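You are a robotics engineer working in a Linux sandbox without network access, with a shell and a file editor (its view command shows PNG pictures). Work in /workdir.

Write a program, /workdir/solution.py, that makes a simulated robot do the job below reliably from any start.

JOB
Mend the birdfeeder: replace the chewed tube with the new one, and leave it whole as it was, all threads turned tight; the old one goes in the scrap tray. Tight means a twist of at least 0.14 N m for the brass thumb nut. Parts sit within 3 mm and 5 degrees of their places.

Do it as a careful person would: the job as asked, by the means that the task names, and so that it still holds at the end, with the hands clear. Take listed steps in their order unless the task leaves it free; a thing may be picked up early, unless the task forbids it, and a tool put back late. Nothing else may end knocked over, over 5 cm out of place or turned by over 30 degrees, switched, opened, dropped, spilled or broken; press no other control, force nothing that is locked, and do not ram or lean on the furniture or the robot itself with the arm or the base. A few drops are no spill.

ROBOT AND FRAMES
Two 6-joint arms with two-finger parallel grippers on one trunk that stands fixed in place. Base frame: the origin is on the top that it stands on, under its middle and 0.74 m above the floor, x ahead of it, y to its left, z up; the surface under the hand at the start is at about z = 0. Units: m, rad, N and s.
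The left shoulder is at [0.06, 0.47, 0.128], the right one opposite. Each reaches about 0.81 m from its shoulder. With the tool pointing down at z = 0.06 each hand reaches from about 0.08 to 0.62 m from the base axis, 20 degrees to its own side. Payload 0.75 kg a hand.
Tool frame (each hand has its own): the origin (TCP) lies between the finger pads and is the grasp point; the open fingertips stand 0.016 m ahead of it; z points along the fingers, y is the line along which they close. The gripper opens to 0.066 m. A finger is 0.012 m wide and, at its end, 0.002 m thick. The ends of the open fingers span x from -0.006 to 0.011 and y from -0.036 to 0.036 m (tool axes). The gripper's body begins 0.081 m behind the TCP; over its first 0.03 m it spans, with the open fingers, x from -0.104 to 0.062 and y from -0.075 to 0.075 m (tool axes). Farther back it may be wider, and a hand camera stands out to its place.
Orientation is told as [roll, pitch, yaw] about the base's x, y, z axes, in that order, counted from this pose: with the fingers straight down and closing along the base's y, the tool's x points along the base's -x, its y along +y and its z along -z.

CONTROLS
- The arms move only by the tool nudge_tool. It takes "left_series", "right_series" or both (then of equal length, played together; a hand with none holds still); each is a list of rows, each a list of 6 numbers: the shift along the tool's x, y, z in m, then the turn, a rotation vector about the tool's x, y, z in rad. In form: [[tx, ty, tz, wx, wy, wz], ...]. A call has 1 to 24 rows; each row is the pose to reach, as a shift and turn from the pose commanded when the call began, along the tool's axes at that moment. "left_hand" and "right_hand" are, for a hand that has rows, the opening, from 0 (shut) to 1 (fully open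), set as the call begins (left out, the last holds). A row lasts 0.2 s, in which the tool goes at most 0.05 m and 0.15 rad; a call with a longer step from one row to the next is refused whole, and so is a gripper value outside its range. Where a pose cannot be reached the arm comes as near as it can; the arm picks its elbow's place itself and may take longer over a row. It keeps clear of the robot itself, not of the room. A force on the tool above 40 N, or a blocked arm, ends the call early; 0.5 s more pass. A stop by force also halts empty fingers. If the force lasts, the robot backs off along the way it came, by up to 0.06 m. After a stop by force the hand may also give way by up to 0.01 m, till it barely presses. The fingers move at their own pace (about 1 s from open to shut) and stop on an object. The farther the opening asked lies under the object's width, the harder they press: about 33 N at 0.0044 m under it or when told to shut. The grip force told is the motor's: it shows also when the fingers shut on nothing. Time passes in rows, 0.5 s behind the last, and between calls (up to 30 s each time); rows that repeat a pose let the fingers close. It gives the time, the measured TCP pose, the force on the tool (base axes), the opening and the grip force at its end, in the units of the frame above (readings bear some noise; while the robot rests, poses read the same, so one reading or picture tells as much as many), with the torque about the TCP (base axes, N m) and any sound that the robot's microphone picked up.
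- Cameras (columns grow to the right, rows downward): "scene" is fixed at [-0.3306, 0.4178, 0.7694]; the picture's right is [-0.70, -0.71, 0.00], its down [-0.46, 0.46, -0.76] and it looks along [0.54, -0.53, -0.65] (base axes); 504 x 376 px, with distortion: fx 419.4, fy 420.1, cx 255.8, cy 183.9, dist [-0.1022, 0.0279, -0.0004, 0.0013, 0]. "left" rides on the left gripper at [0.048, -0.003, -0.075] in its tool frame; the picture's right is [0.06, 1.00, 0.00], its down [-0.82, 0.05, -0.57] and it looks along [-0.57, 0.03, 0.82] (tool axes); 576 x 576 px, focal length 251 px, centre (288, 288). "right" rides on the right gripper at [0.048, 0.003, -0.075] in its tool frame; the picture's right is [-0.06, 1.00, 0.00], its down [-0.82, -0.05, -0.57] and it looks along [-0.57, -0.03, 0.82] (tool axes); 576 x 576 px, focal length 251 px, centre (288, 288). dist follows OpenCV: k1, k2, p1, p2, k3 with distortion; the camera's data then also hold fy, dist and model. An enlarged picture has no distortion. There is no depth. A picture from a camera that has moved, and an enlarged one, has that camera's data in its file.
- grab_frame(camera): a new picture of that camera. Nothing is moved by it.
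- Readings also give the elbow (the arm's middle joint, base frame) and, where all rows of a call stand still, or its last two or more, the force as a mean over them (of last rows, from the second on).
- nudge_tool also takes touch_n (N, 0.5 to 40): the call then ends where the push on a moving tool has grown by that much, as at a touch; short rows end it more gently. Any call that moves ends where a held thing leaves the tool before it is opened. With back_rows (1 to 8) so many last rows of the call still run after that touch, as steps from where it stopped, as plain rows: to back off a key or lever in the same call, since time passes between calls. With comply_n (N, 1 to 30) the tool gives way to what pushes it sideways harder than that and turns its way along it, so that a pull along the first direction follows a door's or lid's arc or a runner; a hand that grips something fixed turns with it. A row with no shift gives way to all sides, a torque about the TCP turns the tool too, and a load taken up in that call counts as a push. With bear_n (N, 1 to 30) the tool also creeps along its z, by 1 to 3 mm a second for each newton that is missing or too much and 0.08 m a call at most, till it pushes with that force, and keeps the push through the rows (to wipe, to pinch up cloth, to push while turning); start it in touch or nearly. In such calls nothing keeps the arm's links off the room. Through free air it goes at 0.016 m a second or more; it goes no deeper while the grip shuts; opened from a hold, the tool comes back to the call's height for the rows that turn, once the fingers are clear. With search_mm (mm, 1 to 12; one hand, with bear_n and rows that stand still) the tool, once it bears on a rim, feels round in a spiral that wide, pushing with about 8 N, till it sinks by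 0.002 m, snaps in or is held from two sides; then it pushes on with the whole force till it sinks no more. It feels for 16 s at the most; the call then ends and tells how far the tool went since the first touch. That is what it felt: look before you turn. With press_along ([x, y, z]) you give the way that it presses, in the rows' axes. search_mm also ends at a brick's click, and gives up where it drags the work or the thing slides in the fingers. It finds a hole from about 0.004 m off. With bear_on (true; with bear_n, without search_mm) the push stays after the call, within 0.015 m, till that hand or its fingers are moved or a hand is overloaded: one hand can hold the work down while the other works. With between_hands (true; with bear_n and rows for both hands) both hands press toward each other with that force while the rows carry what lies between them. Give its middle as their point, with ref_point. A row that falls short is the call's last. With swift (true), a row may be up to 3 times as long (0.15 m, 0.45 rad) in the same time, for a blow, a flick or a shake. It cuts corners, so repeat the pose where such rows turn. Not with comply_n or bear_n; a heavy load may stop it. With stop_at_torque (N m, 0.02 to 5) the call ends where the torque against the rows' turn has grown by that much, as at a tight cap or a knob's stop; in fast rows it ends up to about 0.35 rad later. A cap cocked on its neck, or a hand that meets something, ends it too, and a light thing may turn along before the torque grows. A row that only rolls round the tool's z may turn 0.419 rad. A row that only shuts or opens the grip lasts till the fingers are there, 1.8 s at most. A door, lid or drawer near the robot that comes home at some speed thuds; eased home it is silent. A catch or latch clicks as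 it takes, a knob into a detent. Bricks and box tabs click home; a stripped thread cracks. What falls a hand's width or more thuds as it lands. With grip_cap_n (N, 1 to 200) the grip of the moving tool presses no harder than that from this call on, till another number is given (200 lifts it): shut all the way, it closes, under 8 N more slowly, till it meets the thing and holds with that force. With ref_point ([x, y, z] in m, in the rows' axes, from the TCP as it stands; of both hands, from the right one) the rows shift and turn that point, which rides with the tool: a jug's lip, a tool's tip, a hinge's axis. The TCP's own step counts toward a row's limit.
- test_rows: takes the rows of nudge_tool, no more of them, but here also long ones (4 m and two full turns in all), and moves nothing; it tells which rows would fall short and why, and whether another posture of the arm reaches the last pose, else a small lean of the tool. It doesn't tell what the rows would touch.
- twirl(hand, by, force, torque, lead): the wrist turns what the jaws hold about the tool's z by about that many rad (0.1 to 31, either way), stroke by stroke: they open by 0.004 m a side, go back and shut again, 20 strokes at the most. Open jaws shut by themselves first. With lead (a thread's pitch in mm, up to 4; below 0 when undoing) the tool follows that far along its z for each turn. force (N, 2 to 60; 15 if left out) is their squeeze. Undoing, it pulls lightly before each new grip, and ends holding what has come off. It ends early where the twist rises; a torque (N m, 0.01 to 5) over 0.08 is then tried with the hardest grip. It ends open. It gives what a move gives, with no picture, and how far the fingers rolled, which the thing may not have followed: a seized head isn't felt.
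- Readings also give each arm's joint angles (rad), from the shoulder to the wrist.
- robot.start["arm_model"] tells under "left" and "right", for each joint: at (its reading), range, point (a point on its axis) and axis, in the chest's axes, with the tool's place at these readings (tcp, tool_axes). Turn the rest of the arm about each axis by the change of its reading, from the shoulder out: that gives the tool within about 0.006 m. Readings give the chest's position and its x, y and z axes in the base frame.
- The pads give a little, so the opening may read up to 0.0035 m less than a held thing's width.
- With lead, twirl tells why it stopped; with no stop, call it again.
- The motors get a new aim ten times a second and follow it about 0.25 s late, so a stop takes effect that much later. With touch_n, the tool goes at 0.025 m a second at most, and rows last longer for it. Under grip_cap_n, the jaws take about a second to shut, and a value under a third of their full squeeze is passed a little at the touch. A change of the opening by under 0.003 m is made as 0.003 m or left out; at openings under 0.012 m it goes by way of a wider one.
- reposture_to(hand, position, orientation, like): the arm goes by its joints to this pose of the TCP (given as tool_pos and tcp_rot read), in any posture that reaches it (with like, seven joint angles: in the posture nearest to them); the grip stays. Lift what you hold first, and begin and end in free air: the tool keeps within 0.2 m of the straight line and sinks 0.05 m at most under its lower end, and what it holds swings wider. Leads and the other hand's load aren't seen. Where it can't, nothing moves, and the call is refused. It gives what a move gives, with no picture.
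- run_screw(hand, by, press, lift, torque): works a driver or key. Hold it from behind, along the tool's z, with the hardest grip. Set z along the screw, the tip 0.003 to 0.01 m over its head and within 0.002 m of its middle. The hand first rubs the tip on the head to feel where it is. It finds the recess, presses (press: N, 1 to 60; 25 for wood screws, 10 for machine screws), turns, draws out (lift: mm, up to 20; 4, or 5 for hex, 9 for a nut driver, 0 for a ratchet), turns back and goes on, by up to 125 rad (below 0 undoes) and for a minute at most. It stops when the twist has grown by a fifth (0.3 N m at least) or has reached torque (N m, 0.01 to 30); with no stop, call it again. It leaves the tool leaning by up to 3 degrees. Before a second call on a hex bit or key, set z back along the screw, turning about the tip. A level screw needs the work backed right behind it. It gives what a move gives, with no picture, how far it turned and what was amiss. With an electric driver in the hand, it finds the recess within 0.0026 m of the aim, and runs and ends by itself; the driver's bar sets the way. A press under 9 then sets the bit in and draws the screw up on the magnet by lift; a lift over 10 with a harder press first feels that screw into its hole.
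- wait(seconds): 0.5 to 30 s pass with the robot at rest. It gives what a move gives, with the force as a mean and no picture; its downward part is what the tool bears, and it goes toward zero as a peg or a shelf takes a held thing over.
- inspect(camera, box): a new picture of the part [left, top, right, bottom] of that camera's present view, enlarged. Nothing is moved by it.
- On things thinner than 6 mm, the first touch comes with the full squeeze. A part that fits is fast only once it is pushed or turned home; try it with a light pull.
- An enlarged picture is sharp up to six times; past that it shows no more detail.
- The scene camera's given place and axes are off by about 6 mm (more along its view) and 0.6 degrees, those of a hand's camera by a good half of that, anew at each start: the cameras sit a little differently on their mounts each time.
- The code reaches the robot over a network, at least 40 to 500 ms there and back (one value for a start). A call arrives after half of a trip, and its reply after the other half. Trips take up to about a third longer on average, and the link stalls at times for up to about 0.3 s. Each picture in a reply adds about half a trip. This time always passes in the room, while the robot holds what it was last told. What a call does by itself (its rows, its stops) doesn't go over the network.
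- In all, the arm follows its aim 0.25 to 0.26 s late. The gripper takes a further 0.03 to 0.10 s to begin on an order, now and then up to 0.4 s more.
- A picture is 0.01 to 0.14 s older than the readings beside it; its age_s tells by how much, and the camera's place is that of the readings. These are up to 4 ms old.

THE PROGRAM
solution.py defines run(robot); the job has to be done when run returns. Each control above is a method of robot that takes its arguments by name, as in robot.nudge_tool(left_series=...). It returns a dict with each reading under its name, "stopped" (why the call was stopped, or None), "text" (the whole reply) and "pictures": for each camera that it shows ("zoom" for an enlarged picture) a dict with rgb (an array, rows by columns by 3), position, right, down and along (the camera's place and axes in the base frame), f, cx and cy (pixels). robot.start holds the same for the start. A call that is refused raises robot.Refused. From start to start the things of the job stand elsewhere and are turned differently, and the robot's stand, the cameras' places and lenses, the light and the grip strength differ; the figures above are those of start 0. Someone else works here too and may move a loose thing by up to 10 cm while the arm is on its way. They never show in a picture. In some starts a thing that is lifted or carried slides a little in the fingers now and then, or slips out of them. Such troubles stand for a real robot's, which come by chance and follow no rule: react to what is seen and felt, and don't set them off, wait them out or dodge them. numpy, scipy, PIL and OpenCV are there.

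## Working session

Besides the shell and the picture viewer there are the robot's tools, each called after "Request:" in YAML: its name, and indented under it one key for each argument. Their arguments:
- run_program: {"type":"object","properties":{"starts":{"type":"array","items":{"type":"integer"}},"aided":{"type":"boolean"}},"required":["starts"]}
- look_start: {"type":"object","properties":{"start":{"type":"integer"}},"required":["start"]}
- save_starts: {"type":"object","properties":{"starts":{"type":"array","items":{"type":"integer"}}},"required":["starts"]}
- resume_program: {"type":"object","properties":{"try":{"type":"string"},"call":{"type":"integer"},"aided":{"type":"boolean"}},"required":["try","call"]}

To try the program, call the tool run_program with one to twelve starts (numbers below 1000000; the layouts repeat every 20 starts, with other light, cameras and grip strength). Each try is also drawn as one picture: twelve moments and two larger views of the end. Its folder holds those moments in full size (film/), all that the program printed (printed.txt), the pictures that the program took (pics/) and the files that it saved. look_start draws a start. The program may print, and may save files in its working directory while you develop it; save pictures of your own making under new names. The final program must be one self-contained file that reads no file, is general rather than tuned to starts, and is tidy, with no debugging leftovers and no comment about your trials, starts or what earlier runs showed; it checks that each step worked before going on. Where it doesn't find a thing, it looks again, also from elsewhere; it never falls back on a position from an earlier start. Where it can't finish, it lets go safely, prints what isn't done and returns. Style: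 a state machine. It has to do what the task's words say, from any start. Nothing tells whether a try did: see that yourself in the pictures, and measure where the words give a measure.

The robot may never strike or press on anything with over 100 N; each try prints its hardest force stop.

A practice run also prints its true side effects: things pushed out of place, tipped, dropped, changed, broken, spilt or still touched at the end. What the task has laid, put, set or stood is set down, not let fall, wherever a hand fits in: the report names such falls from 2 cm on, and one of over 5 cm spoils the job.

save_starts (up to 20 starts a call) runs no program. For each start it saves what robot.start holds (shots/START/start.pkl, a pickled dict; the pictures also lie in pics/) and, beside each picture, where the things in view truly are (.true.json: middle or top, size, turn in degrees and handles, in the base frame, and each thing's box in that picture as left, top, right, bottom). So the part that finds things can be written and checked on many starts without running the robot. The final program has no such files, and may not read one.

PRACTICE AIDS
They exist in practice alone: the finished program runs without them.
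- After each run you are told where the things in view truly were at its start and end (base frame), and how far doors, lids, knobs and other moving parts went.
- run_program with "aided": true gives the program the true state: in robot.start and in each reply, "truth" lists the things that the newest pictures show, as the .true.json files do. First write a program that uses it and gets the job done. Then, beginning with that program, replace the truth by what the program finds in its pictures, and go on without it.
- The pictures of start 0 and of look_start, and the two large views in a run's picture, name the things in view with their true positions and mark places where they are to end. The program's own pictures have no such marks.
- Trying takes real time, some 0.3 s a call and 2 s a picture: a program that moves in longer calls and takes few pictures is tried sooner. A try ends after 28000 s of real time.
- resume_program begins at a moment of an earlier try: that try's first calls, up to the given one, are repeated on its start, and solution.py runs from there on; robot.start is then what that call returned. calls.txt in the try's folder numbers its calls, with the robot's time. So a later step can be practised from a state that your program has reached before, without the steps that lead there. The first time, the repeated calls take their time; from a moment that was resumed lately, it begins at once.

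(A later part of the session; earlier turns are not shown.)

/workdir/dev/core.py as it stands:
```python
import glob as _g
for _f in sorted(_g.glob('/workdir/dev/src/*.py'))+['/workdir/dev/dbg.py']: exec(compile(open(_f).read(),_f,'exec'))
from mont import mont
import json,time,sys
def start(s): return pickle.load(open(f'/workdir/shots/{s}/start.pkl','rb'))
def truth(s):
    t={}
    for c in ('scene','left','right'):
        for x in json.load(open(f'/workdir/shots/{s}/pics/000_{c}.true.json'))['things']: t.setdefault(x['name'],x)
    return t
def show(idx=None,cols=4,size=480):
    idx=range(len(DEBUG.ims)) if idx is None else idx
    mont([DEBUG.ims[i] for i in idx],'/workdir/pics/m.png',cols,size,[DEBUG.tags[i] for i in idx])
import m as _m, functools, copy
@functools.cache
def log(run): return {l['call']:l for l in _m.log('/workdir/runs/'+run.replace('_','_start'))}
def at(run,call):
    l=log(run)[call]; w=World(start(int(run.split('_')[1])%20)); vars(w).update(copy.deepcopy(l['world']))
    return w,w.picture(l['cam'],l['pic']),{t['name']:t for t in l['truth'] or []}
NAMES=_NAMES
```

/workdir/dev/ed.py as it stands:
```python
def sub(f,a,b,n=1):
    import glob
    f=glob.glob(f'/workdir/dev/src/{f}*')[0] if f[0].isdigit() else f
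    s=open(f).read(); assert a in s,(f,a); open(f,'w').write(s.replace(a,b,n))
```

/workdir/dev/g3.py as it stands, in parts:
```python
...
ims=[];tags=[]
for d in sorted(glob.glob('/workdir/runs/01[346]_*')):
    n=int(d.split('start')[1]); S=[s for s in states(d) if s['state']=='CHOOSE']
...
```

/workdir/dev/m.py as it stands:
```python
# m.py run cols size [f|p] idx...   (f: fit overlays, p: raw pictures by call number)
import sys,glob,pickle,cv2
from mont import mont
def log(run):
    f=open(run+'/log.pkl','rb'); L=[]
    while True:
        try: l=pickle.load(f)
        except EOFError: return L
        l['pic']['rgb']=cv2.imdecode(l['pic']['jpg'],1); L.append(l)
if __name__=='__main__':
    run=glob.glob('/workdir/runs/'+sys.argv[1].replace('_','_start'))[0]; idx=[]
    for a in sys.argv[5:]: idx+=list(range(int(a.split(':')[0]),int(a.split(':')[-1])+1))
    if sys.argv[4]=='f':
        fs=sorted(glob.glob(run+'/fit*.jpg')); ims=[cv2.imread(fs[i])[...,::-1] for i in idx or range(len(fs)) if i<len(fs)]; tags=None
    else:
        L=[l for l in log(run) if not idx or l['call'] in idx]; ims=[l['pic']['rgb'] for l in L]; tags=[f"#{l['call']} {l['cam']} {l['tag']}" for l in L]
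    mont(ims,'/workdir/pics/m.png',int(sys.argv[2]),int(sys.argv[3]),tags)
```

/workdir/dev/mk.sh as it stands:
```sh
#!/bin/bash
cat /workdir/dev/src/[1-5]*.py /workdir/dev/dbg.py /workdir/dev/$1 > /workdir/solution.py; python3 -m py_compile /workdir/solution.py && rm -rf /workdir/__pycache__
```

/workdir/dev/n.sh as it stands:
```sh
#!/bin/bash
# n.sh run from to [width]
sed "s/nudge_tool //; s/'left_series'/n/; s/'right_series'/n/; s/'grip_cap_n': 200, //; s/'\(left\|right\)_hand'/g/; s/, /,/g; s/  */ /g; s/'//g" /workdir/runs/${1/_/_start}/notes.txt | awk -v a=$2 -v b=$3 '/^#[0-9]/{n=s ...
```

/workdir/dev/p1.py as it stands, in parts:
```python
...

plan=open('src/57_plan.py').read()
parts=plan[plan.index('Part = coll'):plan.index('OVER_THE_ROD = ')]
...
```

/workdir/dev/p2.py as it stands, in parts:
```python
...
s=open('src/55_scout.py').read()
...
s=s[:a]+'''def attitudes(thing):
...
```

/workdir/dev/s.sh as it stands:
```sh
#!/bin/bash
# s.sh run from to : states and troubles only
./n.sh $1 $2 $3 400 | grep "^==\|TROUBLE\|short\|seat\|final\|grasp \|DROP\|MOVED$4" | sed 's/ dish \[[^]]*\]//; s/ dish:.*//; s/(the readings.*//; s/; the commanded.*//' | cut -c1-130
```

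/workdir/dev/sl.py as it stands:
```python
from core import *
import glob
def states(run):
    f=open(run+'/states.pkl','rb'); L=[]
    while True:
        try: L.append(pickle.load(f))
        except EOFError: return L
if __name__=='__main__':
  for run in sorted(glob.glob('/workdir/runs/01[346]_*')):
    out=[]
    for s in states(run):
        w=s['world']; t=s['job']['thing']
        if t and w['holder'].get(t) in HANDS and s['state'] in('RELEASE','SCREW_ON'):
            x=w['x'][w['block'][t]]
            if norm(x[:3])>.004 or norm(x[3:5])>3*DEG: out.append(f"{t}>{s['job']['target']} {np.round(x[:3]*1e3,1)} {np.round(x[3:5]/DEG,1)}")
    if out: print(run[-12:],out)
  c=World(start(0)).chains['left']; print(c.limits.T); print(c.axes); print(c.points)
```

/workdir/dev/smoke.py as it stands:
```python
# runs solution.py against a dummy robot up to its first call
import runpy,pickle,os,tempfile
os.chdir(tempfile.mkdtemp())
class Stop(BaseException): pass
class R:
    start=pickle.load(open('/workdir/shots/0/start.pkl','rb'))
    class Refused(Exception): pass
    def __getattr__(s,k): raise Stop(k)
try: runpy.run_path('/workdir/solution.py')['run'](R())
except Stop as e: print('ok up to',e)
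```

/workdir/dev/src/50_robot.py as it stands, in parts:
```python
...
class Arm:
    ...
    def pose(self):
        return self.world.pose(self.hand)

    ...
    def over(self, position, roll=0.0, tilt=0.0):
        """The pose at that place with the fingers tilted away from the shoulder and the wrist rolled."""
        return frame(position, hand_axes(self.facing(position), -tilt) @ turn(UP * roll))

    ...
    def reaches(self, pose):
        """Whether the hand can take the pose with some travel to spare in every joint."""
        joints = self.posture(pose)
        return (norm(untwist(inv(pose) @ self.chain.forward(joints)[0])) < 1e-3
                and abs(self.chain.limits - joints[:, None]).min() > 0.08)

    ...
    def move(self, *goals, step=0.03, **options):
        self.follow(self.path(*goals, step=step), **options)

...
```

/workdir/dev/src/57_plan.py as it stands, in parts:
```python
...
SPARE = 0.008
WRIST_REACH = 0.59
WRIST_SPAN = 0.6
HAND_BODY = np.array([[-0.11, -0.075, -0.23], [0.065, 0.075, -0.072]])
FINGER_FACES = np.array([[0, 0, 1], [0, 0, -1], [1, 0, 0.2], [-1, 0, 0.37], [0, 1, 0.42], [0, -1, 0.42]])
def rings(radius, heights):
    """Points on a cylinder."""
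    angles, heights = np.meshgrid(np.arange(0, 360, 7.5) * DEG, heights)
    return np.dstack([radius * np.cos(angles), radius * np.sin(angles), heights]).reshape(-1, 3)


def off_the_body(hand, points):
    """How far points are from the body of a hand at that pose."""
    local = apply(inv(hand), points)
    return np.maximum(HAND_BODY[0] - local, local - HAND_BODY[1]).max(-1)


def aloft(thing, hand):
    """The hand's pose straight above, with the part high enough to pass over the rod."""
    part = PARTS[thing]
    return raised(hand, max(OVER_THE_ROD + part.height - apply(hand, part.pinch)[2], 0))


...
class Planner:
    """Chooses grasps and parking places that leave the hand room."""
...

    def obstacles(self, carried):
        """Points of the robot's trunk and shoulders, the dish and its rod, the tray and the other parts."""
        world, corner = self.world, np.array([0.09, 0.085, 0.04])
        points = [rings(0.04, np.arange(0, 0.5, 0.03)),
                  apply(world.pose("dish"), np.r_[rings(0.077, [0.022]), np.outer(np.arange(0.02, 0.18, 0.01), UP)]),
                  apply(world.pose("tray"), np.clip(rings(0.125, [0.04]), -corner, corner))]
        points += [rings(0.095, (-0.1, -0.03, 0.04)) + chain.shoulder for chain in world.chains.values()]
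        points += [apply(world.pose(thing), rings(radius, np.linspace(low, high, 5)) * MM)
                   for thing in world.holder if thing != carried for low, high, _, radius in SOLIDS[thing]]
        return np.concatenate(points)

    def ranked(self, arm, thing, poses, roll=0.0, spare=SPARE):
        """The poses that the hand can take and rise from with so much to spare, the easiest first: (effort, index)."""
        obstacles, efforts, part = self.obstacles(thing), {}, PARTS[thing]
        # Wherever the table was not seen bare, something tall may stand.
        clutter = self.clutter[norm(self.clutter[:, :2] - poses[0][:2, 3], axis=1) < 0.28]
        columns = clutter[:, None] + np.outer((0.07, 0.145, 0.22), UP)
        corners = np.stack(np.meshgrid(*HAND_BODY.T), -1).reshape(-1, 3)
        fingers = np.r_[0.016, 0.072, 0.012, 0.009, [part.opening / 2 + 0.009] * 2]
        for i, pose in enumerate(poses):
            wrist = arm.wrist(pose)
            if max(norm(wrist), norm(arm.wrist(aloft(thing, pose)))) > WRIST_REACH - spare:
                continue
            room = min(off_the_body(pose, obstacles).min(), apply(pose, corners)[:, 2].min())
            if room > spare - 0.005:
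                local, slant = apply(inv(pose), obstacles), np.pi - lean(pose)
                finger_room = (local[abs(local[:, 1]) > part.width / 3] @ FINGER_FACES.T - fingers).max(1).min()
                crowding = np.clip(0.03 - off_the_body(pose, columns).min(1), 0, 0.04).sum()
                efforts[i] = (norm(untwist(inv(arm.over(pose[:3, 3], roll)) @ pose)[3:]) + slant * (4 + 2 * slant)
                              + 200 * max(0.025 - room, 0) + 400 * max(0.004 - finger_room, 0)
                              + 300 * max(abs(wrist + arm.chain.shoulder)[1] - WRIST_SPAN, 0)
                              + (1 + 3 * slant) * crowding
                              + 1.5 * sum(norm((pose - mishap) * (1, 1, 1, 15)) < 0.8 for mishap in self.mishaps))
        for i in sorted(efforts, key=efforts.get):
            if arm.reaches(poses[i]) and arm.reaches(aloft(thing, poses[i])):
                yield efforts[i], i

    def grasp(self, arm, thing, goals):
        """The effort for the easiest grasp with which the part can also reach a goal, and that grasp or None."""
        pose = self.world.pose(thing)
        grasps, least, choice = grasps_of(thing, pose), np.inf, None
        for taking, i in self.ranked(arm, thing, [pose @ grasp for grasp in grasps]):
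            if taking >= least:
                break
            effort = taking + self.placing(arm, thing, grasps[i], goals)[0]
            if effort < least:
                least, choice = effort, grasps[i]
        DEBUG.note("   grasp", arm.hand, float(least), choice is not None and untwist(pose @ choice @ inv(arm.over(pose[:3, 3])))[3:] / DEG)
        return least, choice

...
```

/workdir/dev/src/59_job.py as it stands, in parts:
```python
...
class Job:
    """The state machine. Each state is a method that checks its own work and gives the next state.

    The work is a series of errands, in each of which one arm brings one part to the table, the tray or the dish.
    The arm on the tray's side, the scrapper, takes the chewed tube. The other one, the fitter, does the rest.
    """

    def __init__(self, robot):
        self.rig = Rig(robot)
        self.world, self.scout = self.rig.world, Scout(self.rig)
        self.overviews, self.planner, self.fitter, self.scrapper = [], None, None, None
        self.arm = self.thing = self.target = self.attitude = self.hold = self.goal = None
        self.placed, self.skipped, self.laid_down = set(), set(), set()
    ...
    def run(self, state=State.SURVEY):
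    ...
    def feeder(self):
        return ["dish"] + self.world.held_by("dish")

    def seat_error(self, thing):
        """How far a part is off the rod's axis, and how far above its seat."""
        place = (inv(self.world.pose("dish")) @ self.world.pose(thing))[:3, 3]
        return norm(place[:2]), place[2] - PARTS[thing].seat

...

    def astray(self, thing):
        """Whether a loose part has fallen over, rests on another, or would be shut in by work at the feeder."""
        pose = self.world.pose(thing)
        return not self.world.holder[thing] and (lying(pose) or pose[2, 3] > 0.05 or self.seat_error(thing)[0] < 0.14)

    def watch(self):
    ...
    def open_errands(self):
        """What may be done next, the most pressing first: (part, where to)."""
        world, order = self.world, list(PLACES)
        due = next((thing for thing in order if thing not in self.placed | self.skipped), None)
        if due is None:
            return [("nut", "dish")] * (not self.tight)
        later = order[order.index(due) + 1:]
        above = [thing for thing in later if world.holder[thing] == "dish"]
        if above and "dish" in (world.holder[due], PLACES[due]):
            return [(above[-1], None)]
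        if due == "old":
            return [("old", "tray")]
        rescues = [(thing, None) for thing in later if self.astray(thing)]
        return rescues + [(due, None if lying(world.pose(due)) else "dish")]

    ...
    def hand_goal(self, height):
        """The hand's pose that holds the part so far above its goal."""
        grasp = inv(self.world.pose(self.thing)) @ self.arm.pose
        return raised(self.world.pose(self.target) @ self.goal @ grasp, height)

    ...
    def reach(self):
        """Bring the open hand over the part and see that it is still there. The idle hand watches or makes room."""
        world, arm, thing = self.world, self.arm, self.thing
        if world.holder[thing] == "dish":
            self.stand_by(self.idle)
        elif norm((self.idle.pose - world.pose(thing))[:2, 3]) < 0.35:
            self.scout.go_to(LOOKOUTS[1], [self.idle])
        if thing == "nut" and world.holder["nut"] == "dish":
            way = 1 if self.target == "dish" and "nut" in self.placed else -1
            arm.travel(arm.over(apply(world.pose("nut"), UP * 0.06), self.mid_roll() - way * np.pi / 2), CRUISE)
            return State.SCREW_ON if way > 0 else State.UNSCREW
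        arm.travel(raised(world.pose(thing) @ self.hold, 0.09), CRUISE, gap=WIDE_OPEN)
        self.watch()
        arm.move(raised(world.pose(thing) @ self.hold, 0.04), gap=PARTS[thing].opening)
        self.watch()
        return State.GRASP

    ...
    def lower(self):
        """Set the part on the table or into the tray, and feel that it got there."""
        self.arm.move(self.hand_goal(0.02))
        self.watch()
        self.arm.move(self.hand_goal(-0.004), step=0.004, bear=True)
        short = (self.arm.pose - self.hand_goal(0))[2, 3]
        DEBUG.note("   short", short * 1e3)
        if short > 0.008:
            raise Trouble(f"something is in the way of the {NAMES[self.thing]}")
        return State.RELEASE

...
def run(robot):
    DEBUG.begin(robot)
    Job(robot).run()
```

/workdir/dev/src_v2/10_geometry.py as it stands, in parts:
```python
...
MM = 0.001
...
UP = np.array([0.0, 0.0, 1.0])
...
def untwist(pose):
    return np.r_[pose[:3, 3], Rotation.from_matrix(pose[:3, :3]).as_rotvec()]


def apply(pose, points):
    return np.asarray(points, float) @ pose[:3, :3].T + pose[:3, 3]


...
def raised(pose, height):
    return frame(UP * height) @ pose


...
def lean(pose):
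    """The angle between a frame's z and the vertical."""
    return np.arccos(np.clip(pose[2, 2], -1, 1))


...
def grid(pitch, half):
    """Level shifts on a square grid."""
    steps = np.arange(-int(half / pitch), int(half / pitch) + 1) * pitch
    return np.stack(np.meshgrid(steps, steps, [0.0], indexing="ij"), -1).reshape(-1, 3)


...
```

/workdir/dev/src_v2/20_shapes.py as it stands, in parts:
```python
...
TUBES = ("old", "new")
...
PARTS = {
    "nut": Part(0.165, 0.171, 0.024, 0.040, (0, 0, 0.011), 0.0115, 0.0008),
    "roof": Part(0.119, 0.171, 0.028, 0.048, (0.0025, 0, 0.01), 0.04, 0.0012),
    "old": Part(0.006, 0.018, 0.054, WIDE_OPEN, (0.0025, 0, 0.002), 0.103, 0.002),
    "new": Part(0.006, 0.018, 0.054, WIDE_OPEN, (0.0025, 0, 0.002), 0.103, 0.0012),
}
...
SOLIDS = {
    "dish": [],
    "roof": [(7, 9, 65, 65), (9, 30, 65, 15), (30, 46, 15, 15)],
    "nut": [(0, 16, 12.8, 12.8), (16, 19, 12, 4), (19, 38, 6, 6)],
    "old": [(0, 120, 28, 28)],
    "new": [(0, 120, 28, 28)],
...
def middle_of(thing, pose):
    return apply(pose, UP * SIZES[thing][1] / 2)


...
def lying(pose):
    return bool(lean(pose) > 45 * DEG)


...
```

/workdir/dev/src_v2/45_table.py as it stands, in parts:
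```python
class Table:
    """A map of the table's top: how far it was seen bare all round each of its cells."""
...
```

```bash
cd /workdir/dev; grep -n "TROUBLE" ../runs/024_start216/notes.txt | cut -c1-60; ./s.sh 024_216 0 1000 | awk '/TROUBLE/&&!f{f=1; print p2; print p1} f; {p2=p1;p1=$0}' | sed 's/ [a-z]*:?//' | head -44; grep -A1 "STOP" ../runs/024_start216/notes.txt | grep -v "stop_at\|torque" | cut -c1-260
```

```text
260:TROUBLE the left hand was stopped: stopped in row 12 (le
412:TROUBLE the left hand was stopped: stopped in row 3 (lef
546:TROUBLE the left hand was stopped: stopped in row 8 (lef
692:TROUBLE the left hand was stopped: out of reach
== LIFT nut >None c131 t295 est [146. 30.8 188.3] y-0 t0.5
== CARRY nut >None c134 t297 est [145.3 31.5 204.7] y-0 t2.6
TROUBLE the left hand was stopped: stopped in row 12 (left hand): the held thing left the tool
== RECOVER nut >None c135 t304 est [229.3 231.9 206.3] y-71 t1.6
== SEARCH nut >None c138 t309 est [228.7 231.7 19. ] y0 t0.0
== CHOOSE nut >None c159 t354 est [179. 208. 10.] y-118 t96.2
 grasp left 1.255 [0. 0. 4.]
== REACH roof >None c159 t354 est [145.6 30.9 142.2] y0 t0.0
== GRASP roof >None c166 t366 est [145. 30.9 142.1] y-0 t0.2
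== LIFT roof >None c171 t378 est [144.8 30.6 142.1] y0 t0.1
== CARRY roof >None c174 t381 est [144.9 29.6 207.6] y0 t0.4
== LOWER roof >None c176 t387 est [269.8 328.2 208.7] y45 t0.2
 short -0.817
== RELEASE roof >None c179 t394 est [270.3 329.9 22.2] y45 t0.2
== CHOOSE roof >None c183 t399 est [270.1 330.5 22.9] y45 t0.0
 grasp right 13.813 [20.1 0.9 24.2]
== REACH old >tray c183 t399 est [144.1 29.3 65.9] y90 t0.0
== GRASP old >tray c190 t413 est [149.5 30.6 65.9] y88 t0.1
== LIFT old >tray c195 t424 est [149.9 30.9 65.9] y88 t0.1
== CARRY old >tray c198 t429 est [151.2 28.6 250.3] y88 t0.4
== LOWER old >tray c201 t435 est [ 146.9 -241.5 250.1] y45 t0.2
 short 0.858
== RELEASE old >tray c204 t442 est [ 149.8 -238. 64.6] y44 t1.0
== CHOOSE old >tray c208 t448 est [ 149.8 -238.3 64.7] y44 t0.0
 grasp left 31.217 [-40.5 -40.1 32.3]
 grasp left 23.109 [-40.5 -40.1 32.3]
 grasp left 29.509 [-40.5 -40.1 32.3]
== REACH nut >None c208 t448 est [181.9 208.8 10.1] y-118 t96.2
TROUBLE the left hand was stopped: stopped in row 3 (left hand): the force on the tool passed its limit at 63 N 
== RECOVER nut >None c211 t456 est [181.9 208.3 11.6] y-119 t95.5
== CHOOSE nut >None c213 t461 est [181.9 208.3 11.6] y-119 t95.5
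 grasp left inf False
 grasp left inf False
 grasp left inf False
 grasp right inf False
 grasp right inf False
 grasp right inf False
 grasp left 7.463 [ 0.1 0.2 56.8]
== REACH new >dish c213 t461 est [180.2 175.4 60.1] y-26 t0.2
== GRASP new >dish c218 t470 est [163.1 163.7 60.2] y-19 t0.1
== LIFT new >dish c222 t480 est [163.1 163.6 60.3] y-19 t0.1
== CARRY new >dish c224 t484 est [162.2 166.8 247.9] y-19 t0.8
== SEAT new >dish c228 t493 est [151.3 30.9 239.3] y-92 t1.5
 seat 0.838 0.205 0.016
#135 t303.9 nudge_tool left {'left_series': 21} p [228.7 231.7 210.4] roll 1.008 F [0.8, 0.1, 1.1] T [0.16, 0.09, -0.01] gap 0.0 23.600 STOP stopped in row 12 (left hand): the held thing left the tool; the commanded pose is now the measured one
      text: heard: thud | stopped in row 12 (left hand): the held thing left the tool; the commanded pose is now the measured one
--
#211 t456.1 nudge_tool left {'left_hand': 0.606, 'left_series': 6} p [178.5 190.1 120.1] roll 2.380 F [0.1, 0.1, 8.0] T [-0.19, 0.4, -0.07] gap 40.0 1.500 STOP stopped in row 3 (left hand): the force on the tool passed its limit at 63 N (the readings are from 
      text: stops so far: 1, the hardest at 63 N | stopped in row 3 (left hand): the force on the tool passed its limit at 63 N (the readings are from after the stop); the commanded pose is now the measured one
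--
#260 t558.1 nudge_tool left {'left_series': 9} p [298.9 518.5  42.4] roll 1.566 F [-1.3, 1.4, -1.0] T [0.01, -0.15, 0.01] gap 0.0 25.800 STOP stopped in row 8 (left hand): the held thing left the tool; the commanded pose is now the measured one
      text: stops so far: 1, the hardest at 63 N | stopped in row 8 (left hand): the held thing left the tool; the commanded pose is now the measured one
--
```

```bash
cd /workdir/dev; ./s.sh 024_214 0 1000 | awk '/TROUBLE/&&!f{f=1; print p2; print p1} f; {p2=p1;p1=$0}' | sed 's/ [a-z]*:?//' | grep -v "== GRASP\|== CARRY\|short" | head -24
```

```text
== LIFT nut >dish c274 t456 est [242.2 320.5 20.3] y-120 t0.0
TROUBLE the left hand was stopped: stopped in row 8 (left hand): the held thing left the tool
== RECOVER nut >dish c275 t458 est [241.6 319.6 103.8] y-120 t0.1
== SEARCH nut >dish c278 t464 est [242. 319.9 19. ] y0 t0.0
== CHOOSE nut >dish c287 t480 est [206.2 347.1 11.5] y-90 t93.2
 grasp left inf False
 grasp left inf False
 grasp left 6.459 [ 5.3 16.2 36.6]
== REACH nut >None c287 t480 est [206.2 347.1 11.5] y-90 t93.2
== LIFT nut >None c296 t497 est [207.6 348.1 10.1] y-89 t91.5
== LOWER nut >None c300 t504 est [250.1 310.7 197.5] y-40 t89.5
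== RELEASE nut >None c303 t509 est [250.2 309.2 12.2] y-40 t89.7
== CHOOSE nut >None c307 t514 est [250. 309.8 10.6] y-40 t91.1
 grasp left 19.459 [ 7.5 -60.8 78. ]
 grasp left 11.910 [ 29. 3.6 -92.7]
== REACH nut >None c307 t514 est [250. 309.8 10.6] y-40 t91.1
== LIFT nut >None c316 t533 est [249.9 309.7 10.9] y-39 t90.1
== LOWER nut >None c320 t542 est [251. 311.4 204.6] y-15 t15.9
== RELEASE nut >None c323 t547 est [251.7 309.3 21. ] y-15 t14.6
== CHOOSE nut >None c327 t551 est [252.9 314.9 19.7] y-15 t0.0
 grasp left 0.152 [ 0. 0. -5.9]
== REACH nut >dish c327 t551 est [252.9 314.9 19.7] y-15 t0.0
== LIFT nut >dish c336 t567 est [251.8 315.8 20.1] y-15 t0.0
== SEAT nut >dish c343 t582 est [154.3 29.9 205.3] y105 t4.3
```

```bash
cd /workdir/dev; ./s.sh 024_216 240 345 | sed 's/ [a-z]*:?//' | grep -v "short\|roof" | head -40; ./n.sh 024_216 255 261 170 | grep "^#\|match"; grep -B3 "TROUBLE.*out of reach" ../runs/024_start216/notes.txt | cut -c1-420; cat > jb.py <<'E'
from core import *
from sl import states
def job_at(run,call,state=None):
    n=int(run.split('_')[1]); s=[s for s in states('/workdir/runs/'+run.replace('_','_start')) if s['call']==call and state in(None,s['state'])][-1]
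    class R: start=start(n%20)
    job=Job(R); w=job.world; vars(w).update(copy.deepcopy(s['world']))
    for k,v in s['job'].items(): setattr(job,k,job.rig.arms.get(v) if k in('arm','fitter','scrapper') else copy.copy(v))
    t=Table.__new__(Table); t.cells=grid(t.PITCH,.8); t.room=s['room'].astype(float); job.planner=Planner(w,t); job.planner.clutter=s['clutter'].astype(float)
    return job
E
python3 - <<'E'
from jb import *
j=job_at('024_216',208); w=j.world; H=w.pose('nut')@j.hold; ob=j.planner.obstacles('nut'); part=PARTS['nut']
fingers = np.r_[0.016, 0.072, 0.012, 0.009, [part.opening / 2 + 0.009] * 2]
print(np.round(H,3))
dense=apply(w.pose('new'),rings(.028,np.arange(0,.121,.005)))
for dz in (0,.03,.06,.09):
  for o in (ob,dense):
    l=apply(inv(raised(H,dz)),o); print(dz,round((l[abs(l[:,1])>part.width/3]@FINGER_FACES.T-fingers).max(1).min()*1e3,1),round(off_the_body(raised(H,dz),o).min()*1e3),end=' | ')
E
```

```text
 seat 0.838 0.205 0.016
== RELEASE new >dish c240 t512 est [150.3 30.4 66.1] y-92 t0.0
== CHOOSE new >dish c245 t519 est [151.2 30.9 66. ] y-92 t0.0
 grasp left 27.729 [ 37.2 -38.1 -137.9]
 grasp left 18.467 [ 37.2 -38.1 -137.9]
 grasp left 3.334 [-4. -3.9 34.4]
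== REACH nut >None c245 t519 est [181.9 208.7 11.3] y-118 t95.5
== GRASP nut >None c249 t529 est [182.2 207.9 9.6] y-118 t97.3
== LIFT nut >None c254 t542 est [180. 208.6 12.7] y-118 t93.9
== CARRY nut >None c256 t547 est [179.3 211.2 198.1] y-118 t92.2
== LOWER nut >None c259 t554 est [301.8 510.6 199.8] y10 t90.6
TROUBLE the left hand was stopped: stopped in row 8 (left hand): the held thing left the tool
== RECOVER nut >None c260 t558 est [300.3 511.2 32.2] y10 t90.2
== SEARCH nut >None c263 t566 est [298.9 518.5 19. ] y0 t0.0
== CHOOSE nut >None c278 t601 est [208.7 454.4 10.1] y-31 t90.2
 grasp left inf False
 grasp left inf False
 grasp left inf False
 grasp right inf False
 grasp right inf False
 grasp right inf False
 grasp left 1.200 [ 0. -0. 3.1]
 seat 0.670 0.001 0.025
 grasp left inf False
 grasp left inf False
 grasp left 14.636 [-12.8 22.4 58. ]
== REACH nut >None c307 t659 est [209.2 454.5 10.2] y-31 t90.3
TROUBLE the left hand was stopped: out of reach
== RECOVER nut >None c311 t671 est [209.2 454.7 8.2] y-31 t90.8
== CHOOSE nut >None c313 t677 est [209.2 454.7 8.2] y-31 t90.8
 grasp left inf False
 grasp left inf False
 grasp left 18.143 [-15.1 26.5 57.6]
== REACH nut >None c313 t677 est [209.2 454.7 8.2] y-31 t90.8
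== GRASP nut >None c317 t683 est [210.4 453.6 10.1] y-31 t90.4
== LIFT nut >None c321 t693 est [210.5 454.3 10.2] y-31 t90.4
== CARRY nut >None c323 t698 est [209.6 455.4 199.3] y-31 t90.8
== LOWER nut >None c325 t702 est [260.4 319.7 198.6] y-37 t89.8
== RELEASE nut >None c328 t709 est [260.3 319.6 10.5] y-37 t89.9
== CHOOSE nut >None c332 t714 est [260.2 320. 9.9] y-38 t90.1
#255 t546.7 left {n: 19} p [185.2 208. 208.6] roll 0.661 F [0.6,-0.1,-3.3] T [-0.08,0.06,-0.04] gap 24.4 32.800 
#256 inspect {camera: left,box: [172,120,414,363]}
 match left 123 #256 LIFT nut nut:0.97
#257 t551.9 left {n: 17} p [276.3 455.3 209.7] roll 1.374 F [-5.6,0.5,-3.5] T [0.04,0.17,-0.06] gap 24.4 32.600 
#258 t554.5 left {n: 8} p [300.5 517.8 210. ] roll 1.558 F [1.1,-0.4,-1.8] T [0.05,-0.07,0.01] gap 24.4 33.300 
#259 inspect {camera: left,box: [167,112,424,369]}
 match left 124 #259 CARRY nut nut:0.97
#260 t558.1 left {n: 9} p [298.9 518.5 42.4] roll 1.566 F [-1.3,1.4,-1.0] T [0.01,-0.15,0.01] gap 0.0 25.800 STOP stopped in row 8 (left hand): the held thing left the to
#261 t559.5 left {g: 0.0,n: 2} p [298.9 518.5 42.5] roll 1.566 F [-1.4,0.8,-0.9] T [0.0,-0.14,0.03] gap 0.0 26.700 
   match left 149 #310 REACH nut nut:1.00
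#311 t670.9 nudge_tool left {'left_hand': 0.606, 'left_series': 5} p [215.4 465.9  65.3] roll 0.557 F [0.5, 1.1, 4.6] T [0.0, 0.11, -0.05] gap 40.0 0.100 
      text: left hand out of reach, approached as far as the arm can: row 2 (row 2: the arm would meet the robot's body; short by 0.007 m and 0.0 rad) | stops so far: 1, the hardest at 63 N
TROUBLE the left hand was stopped: out of reach
[[-0.493  0.464  0.736  0.18 ]
 [ 0.258  0.886 -0.385  0.21 ]
 [-0.831  0.    -0.557  0.017]
 [ 0.     0.     0.     1.   ]]
0 -10.8 4 | 0 -13.0 4 | 0.03 -10.7 8 | 0.03 -12.9 21 | 0.06 -10.6 5 | 0.06 -12.8 38 | 0.09 -10.6 6 | 0.09 -12.8 54 | 
```

```bash
cd /workdir/dev; PYTHONPATH=. python3 - <<'E'
from ed import sub
s=open('src/57_plan.py').read()
a=s.index('    def obstacles('); b=s.index('    def grasp(')
s=s[:a]+'''    def obstacles(self, carried):
        """Points of the robot's trunk and shoulders, the dish and its rod, the tray and the other parts."""
        world, corner = self.world, np.array([0.09, 0.085, 0.04])
        points = [rings(0.04, np.arange(0, 0.5, 0.03)),
                  apply(world.pose("dish"), np.r_[rings(0.077, [0.022]), np.outer(np.arange(0.02, 0.18, 0.01), UP)]),
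                  apply(world.pose("tray"), np.clip(rings(0.125, [0.04]), -corner, corner))]
        points += [rings(0.095, (-0.1, -0.03, 0.04)) + chain.shoulder for chain in world.chains.values()]
        points += [apply(world.pose(thing), rings(radius, np.arange(high, low - 1, -15)) * MM)
                   for thing in world.holder if thing != carried for low, high, _, radius in SOLIDS[thing]]
        points += [apply(world.pose(thing), np.linspace((-61, 0, 47), (61, 0, 47), 25) * MM)
                   for thing in TUBES if thing != carried]
        return np.concatenate(points)

    def ranked(self, arm, thing, poses, roll=0.0, spare=SPARE):
        """The poses that the hand can take and rise from, the least awkward first: (effort, index)."""
        obstacles, efforts = self.obstacles(thing), {}
        # Wherever the table was not seen bare, something tall may stand.
        clutter = self.clutter[norm(self.clutter[:, :2] - poses[0][:2, 3], axis=1) < 0.28]
        columns = clutter[:, None] + np.outer((0.07, 0.145, 0.22), UP)
        corners = np.stack(np.meshgrid(*HAND_BODY.T), -1).reshape(-1, 3)
        for i, pose in enumerate(poses):
            wrist = arm.wrist(pose)
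            if max(norm(wrist), norm(arm.wrist(aloft(thing, pose)))) > WRIST_REACH - spare:
                continue
            room = min(off_the_body(pose, obstacles).min(), apply(pose, corners)[:, 2].min())
            finger_room = off_the_fingers(pose, obstacles, PARTS[thing]).min()
            if min(room + 0.005, finger_room + 0.008) < spare:
                continue
            slant, crowding = np.pi - lean(pose), np.clip(0.03 - off_the_body(pose, columns).min(1), 0, 0.04).sum()
            efforts[i] = (norm(untwist(inv(arm.over(pose[:3, 3], roll)) @ pose)[3:]) + slant * (4 + 2 * slant)
                          + 200 * max(0.025 - room, 0) + 600 * max(0.006 - finger_room, 0)
                          + 300 * max(abs(wrist + arm.chain.shoulder)[1] - WRIST_SPAN, 0) + (1 + 3 * slant) * crowding
                          + 1.5 * sum(norm((pose - mishap) * (1, 1, 1, 15)) < 0.8 for mishap in self.mishaps))
        for i in sorted(efforts, key=efforts.get):
            if arm.reaches(poses[i]) and arm.reaches(aloft(thing, poses[i])):
                yield efforts[i], i

'''+s[b:]
open('src/57_plan.py','w').write(s)
sub('57','''def aloft(thing, hand):''','''def off_the_fingers(hand, points, part):
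    """How far those points that do not pass between them are from the fingers, opened for the part."""
    local = apply(inv(hand), points)
    faces = np.r_[0.016, 0.072, 0.012, 0.009, [part.opening / 2 + 0.009] * 2]
    return (local[abs(local[:, 1]) > part.width / 3] @ FINGER_FACES.T - faces).max(1)


def aloft(thing, hand):''')
sub('59','''    def astray(self, thing):
        """Whether a loose part has fallen over, rests on another, or would be shut in by work at the feeder."""
        pose = self.world.pose(thing)
        return not self.world.holder[thing] and (lying(pose) or pose[2, 3] > 0.05 or self.seat_error(thing)[0] < 0.14)
''','''    def hinders(self, thing, due):
        """Whether a loose part rests on another, or lies where the due one would meet it or shut it in."""
        near = 0.07 if (thing, due) == ("nut", "new") else 0.16
        return not self.world.holder[thing] and (self.world.pose(thing)[2, 3] > 0.05 or self.seat_error(thing)[0] < near)
''')
sub('59','if self.astray(thing)]','if self.hinders(thing, due)]')
sub('59','''self.hold, 0.04), gap=PARTS[thing].opening)''','''self.hold, 0.04), step=0.01, gap=PARTS[thing].opening)''')
sub('59','''        self.arm.move(self.hand_goal(0.02))''','''        self.arm.move(self.hand_goal(0.02), step=0.015)''')
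E
python3 g3.py > g3_after2.txt; diff g3_after.txt g3_after2.txt | grep '^>' | cut -c1-4,58-; timeout 500 python3 g4.py 2 | cut -c1-130
```

```text
100 nut [32 27] | l e12 to [29 38] l15 t25 c1 t50 c6 2s
100 nut [21 28] | l e9 to [29 38] l15 t45 c10 t30 c2 2s
100 new [28 25] | l e13 to [30 26] l0 t20 c7 t70 c11 1s
101 nut [16 21] NO WAY 0s
101 nut [35 61] | l e12 to [30 52] l15 t30 c1 t45 c6 1s
101 new [12 25] | l e13 to [13 26] l0 t25 c4 t65 c4 2s
102 nut [20 38] | l e8 to [30 49] l90 t10 c4 t10 c6 | l e11 to [30 47] l15 t30 c1 t45 c4 2s
102 nut [29 32] | l e3 to [30 49] l90 t0 c0 t0 c9 | l e11 to [30 47] l15 t30 c1 t45 c4 2s
102 new [27 26] | l e14 to [22 29] l0 t20 c5 t70 c15 1s
103 nut [24 16] | l e10 to [30 49] l15 t45 c4 t30 c3 1s
103 nut [19 34] | l e11 to [30 49] l15 t30 c12 t45 c10 1s
103 new [20 33] | l e6 to [19 26] l90 t20 c10 t20 c10 | l e14 to [13 24] l0 t30 c14 t60 c8 2s
104 nut [ 24 -63] | r e17 to [ 25 -32] l90 t0 c20 t0 c20 | r e12 to [ 24 -31] l15 t30 c20 t45 c20 2s
104 nut [ 24 -50] | r e18 to [ 24 -31] l15 t25 c20 t50 c20 1s
104 new [ 27 -14] | r e12 to [ 24 -24] l0 t40 c20 t50 c20 1s
106 nut [26 21] | l e19 to [29 36] l0 t55 c6 t35 c1 2s
106 nut [35 39] | l e9 to [29 36] l15 t45 c4 t30 c1 2s
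106 new [17 29] | l e8 to [19 30] l90 t25 c8 t25 c13 | l e15 to [13 28] l0 t30 c14 t60 c9 2s
108 nut [27 32] | l e2 to [30 48] l90 t0 c3 t0 c6 | l e10 to [30 46] l15 t45 c5 t30 c1 2s
108 nut [29 51] | l e10 to [30 46] l15 t30 c2 t45 c7 2s
108 new [34 62] | l e17 to [16 25] l0 t10 c1 t80 c6 1s
110 nut [19 51] | l e14 to [30 48] l90 t25 c7 t25 c2 | l e10 to [30 46] l15 t45 c2 t30 c2 2s
110 nut [25 31] | l e2 to [30 48] l90 t0 c0 t0 c11 | l e10 to [30 46] l15 t45 c2 t30 c2 2s
110 new [25 30] | l e13 to [20 23] l0 t40 c3 t50 c5 1s
114 nut [27 52] | l e3 to [26 32] l90 t0 c6 t0 c8 | l e11 to [25 31] l15 t40 c7 t35 c1 3s
114 nut [26 23] | l e3 to [26 32] l90 t0 c4 t0 c8 | l e11 to [25 31] l15 t40 c7 t35 c1 2s
114 new [22 24] | l e16 to [37 28] l0 t10 c6 t80 c7 1s
119 nut [ 24 -25] | r e3 to [ 17 -26] l90 t0 c20 t0 c20 | r e12 to [ 15 -25] l15 t30 c20 t45 c20 3s
119 nut [ 14 -17] | r e5 to [ 17 -26] l90 t5 c20 t5 c20 | r e12 to [ 15 -25] l15 t30 c20 t45 c20 2s
119 new [ 27 -12] | r e4 to [ 21 -27] l90 t0 c20 t0 c20 | r e15 to [ 15 -25] l0 t10 c20 t80 c20 2sTraceback (most recent call last):
  File "/workdir/dev/g3.py", line 31, in <module>
    h=P.grasp(arm,th,goals)[1]; e,g=P.placing(arm,th,h,goals)
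                                    ~~~~~~~~~^^^^^^^^^^^^^^^^
  File "/workdir/dev/src/57_plan.py", line 118, in placing
    for effort, i in self.ranked(arm, thing, [goal @ grasp for goal in goals], roll, spare):
                                              ~~~~~^~~~~~~
ValueError: matmul: Input operand 1 does not have enough dimensions (has 0, gufunc core with signature (n?,k),(k,m?)->(n?,m?) requires 1)
```

```bash
cd /workdir/dev; cat g3_after2.txt | cut -c1-3 | tr '\n' ' '; sed 's/        h=P.grasp(arm,th,goals)\[1\];/        h=P.grasp(arm,th,goals)[1]\n        if h is None:\n            ob=P.obstacles(th); G=[w.pose(th)@g for g in grasps_of(th,w.pose(th))]; print(n,th,len(list(P.ranked(arm,th,G))),np.round(w.pose("dish")[:3,3],3))\n            for H in G if th=="old" else [k@g for k in goals[:1] for g in grasps_of(th,w.pose(th))]:\n                r,W=off_the_body(H,ob).min(),norm(arm.wrist(aloft(th,H)))\n                if r>-.003 and W<.592: print("   t%.0f room %.1f fing %.1f w %.0f"%(180-lean(H)\/DEG,r*1e3,off_the_fingers(H,ob,PARTS[th]).min()*1e3,W*1e3),arm.reaches(H),arm.reaches(aloft(th,H)))\n            continue\n       /' g3.py > g5.py; python3 g5.py | grep -v "| nut" | head -40
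```

```text
 0   1  10  19   2   3   4   5   6   7   8   9  12  13  14  15  16  17  18  23  31  39 old 0 [ 0.152 -0.027  0.   ]
   t20 room 16.5 fing -12.8 w 564 True True
   t20 room 16.5 fing -12.8 w 563 True True
   t20 room 3.6 fing -13.0 w 566 True True
   t20 room 11.5 fing -13.0 w 588 True True
   t20 room 16.5 fing -12.3 w 577 True True
   t20 room 16.5 fing -12.9 w 568 True True
   t30 room 21.0 fing -13.1 w 530 True True
   t30 room 21.0 fing -13.1 w 529 True True
   t30 room 3.6 fing -12.8 w 534 True True
   t30 room 21.0 fing -13.0 w 588 True True
   t30 room 16.8 fing -13.0 w 568 True True
   t30 room 21.0 fing -12.6 w 551 True True
   t30 room 21.0 fing -12.7 w 538 True True
   t40 room 27.1 fing -12.9 w 496 True True
   t40 room 25.2 fing -12.9 w 494 True True
   t40 room 3.6 fing -13.0 w 501 True True
   t40 room 27.1 fing -13.3 w 574 True True
   t40 room 21.2 fing -12.9 w 547 True True
   t40 room 27.1 fing -13.5 w 524 True True
   t40 room 27.1 fing -13.1 w 506 True True
39 new 0 [ 0.152 -0.027  0.   ]
   t0 room 13.0 fing -13.4 w 583 True True
   t0 room 13.0 fing -13.4 w 583 True True
   t0 room 3.6 fing -13.4 w 582 True True
   t0 room 1.5 fing -13.4 w 581 True True
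   t0 room -0.2 fing -13.4 w 581 True True
   t0 room 11.5 fing -13.3 w 579 True True
   t0 room 13.0 fing -13.3 w 579 True True
   t0 room 13.0 fing -13.3 w 579 False False
   t0 room 13.0 fing -13.3 w 579 True True
   t0 room 13.0 fing -13.2 w 579 True True
   t0 room 12.3 fing -13.3 w 580 True True
   t0 room 13.0 fing -13.3 w 580 True True
   t0 room 13.0 fing -13.3 w 580 True True
   t0 room 13.0 fing -13.3 w 581 True True
   t0 room 13.0 fing -13.3 w 581 True True
   t0 room 13.0 fing -13.3 w 582 True True
   t0 room 13.0 fing -13.4 w 582 True True
   t0 room 13.0 fing -13.4 w 583 True True
```

```bash
cd /workdir/dev; sed -i 's/            for H in G if th.*/            print({t:(w.holder[t],np.round(w.pose(t)[:3,3],3)) for t in w.holder}); l=apply(inv(G[0]),ob); k=abs(l[:,1])>.018; print(ob[k][off_the_fingers(G[0],ob,PARTS[th]).argmin()])\n            for H in []:/; s/01\[346\]_\*/01[346]_start[1345]9/' g5.py; python3 g5.py | cut -c1-400; ls -d ../runs/*start[135]9
```

```text
19 6 | nut [ 27 -54] t0 r-4 c32 | roof [ 27 -39] t0 r-9 c20 path24 | new t0 r-28 c24
39 old 0 [ 0.152 -0.027  0.   ]
{'dish': (None, array([ 0.152, -0.027,  0.   ])), 'old': ('dish', array([ 0.152, -0.027,  0.006])), 'roof': (None, array([ 0.26, -0.36,  0.  ])), 'nut': (None, array([ 0.13, -0.25,  0.  ])), 'tray': (None, array([ 0.15 ,  0.244, -0.   ])), 'new': (None, array([ 0.152, -0.022, -0.   ]))}
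[ 0.1242 -0.0279  0.1197]
39 new 0 [ 0.152 -0.027  0.   ]
{'dish': (None, array([ 0.152, -0.027,  0.   ])), 'old': ('dish', array([ 0.152, -0.027,  0.006])), 'roof': (None, array([ 0.26, -0.36,  0.  ])), 'nut': (None, array([ 0.13, -0.25,  0.  ])), 'tray': (None, array([ 0.15 ,  0.244, -0.   ])), 'new': (None, array([ 0.152, -0.022, -0.   ]))}
[ 0.1523 -0.0546  0.1258]
39 6 | nut [ 13 -25] t0 r-3 c10 | roof [ 26 -36] t0 r-1 c17 path25
59 old 0 [ 0.154 -0.027  0.   ]
{'dish': (None, array([ 0.154, -0.027,  0.   ])), 'old': ('dish', array([ 0.154, -0.027,  0.006])), 'roof': (None, array([ 0.26, -0.36,  0.  ])), 'nut': (None, array([ 0.13, -0.26,  0.  ])), 'tray': (None, array([ 0.15 ,  0.244, -0.   ])), 'new': (None, array([ 0.153, -0.021, -0.   ]))}
[ 0.1798 -0.0278  0.1195]
59 new 0 [ 0.154 -0.027  0.   ]
{'dish': (None, array([ 0.154, -0.027,  0.   ])), 'old': ('dish', array([ 0.154, -0.027,  0.006])), 'roof': (None, array([ 0.26, -0.36,  0.  ])), 'nut': (None, array([ 0.13, -0.26,  0.  ])), 'tray': (None, array([ 0.15 ,  0.244, -0.   ])), 'new': (None, array([ 0.153, -0.021, -0.   ]))}
[ 0.1548 -0.0546  0.1258]
59 6 | nut [ 13 -26] t0 r-3 c11 | roof [ 26 -36] t0 r-1 c17 path25
../runs/012_start19
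../runs/014_start19
../runs/016_start39
../runs/016_start59
../runs/018_start19
../runs/019_start19
../runs/020_start19
../runs/021_start19
```

```bash
cd /workdir/dev; PYTHONPATH=. python3 - <<'E'
from ed import sub
sub('55','''        found = []
        for picture in pictures:
            places = []
''','''        twins = [other for other in TUBES if thing in TUBES and other != thing]
        found = []
        for picture in pictures:
            places = [middle_of(twin, self.world.pose(twin)) for twin in twins]
''')
E
./mk.sh e11.py && python3 smoke.py
```

```text
ok up to nudge_tool
```

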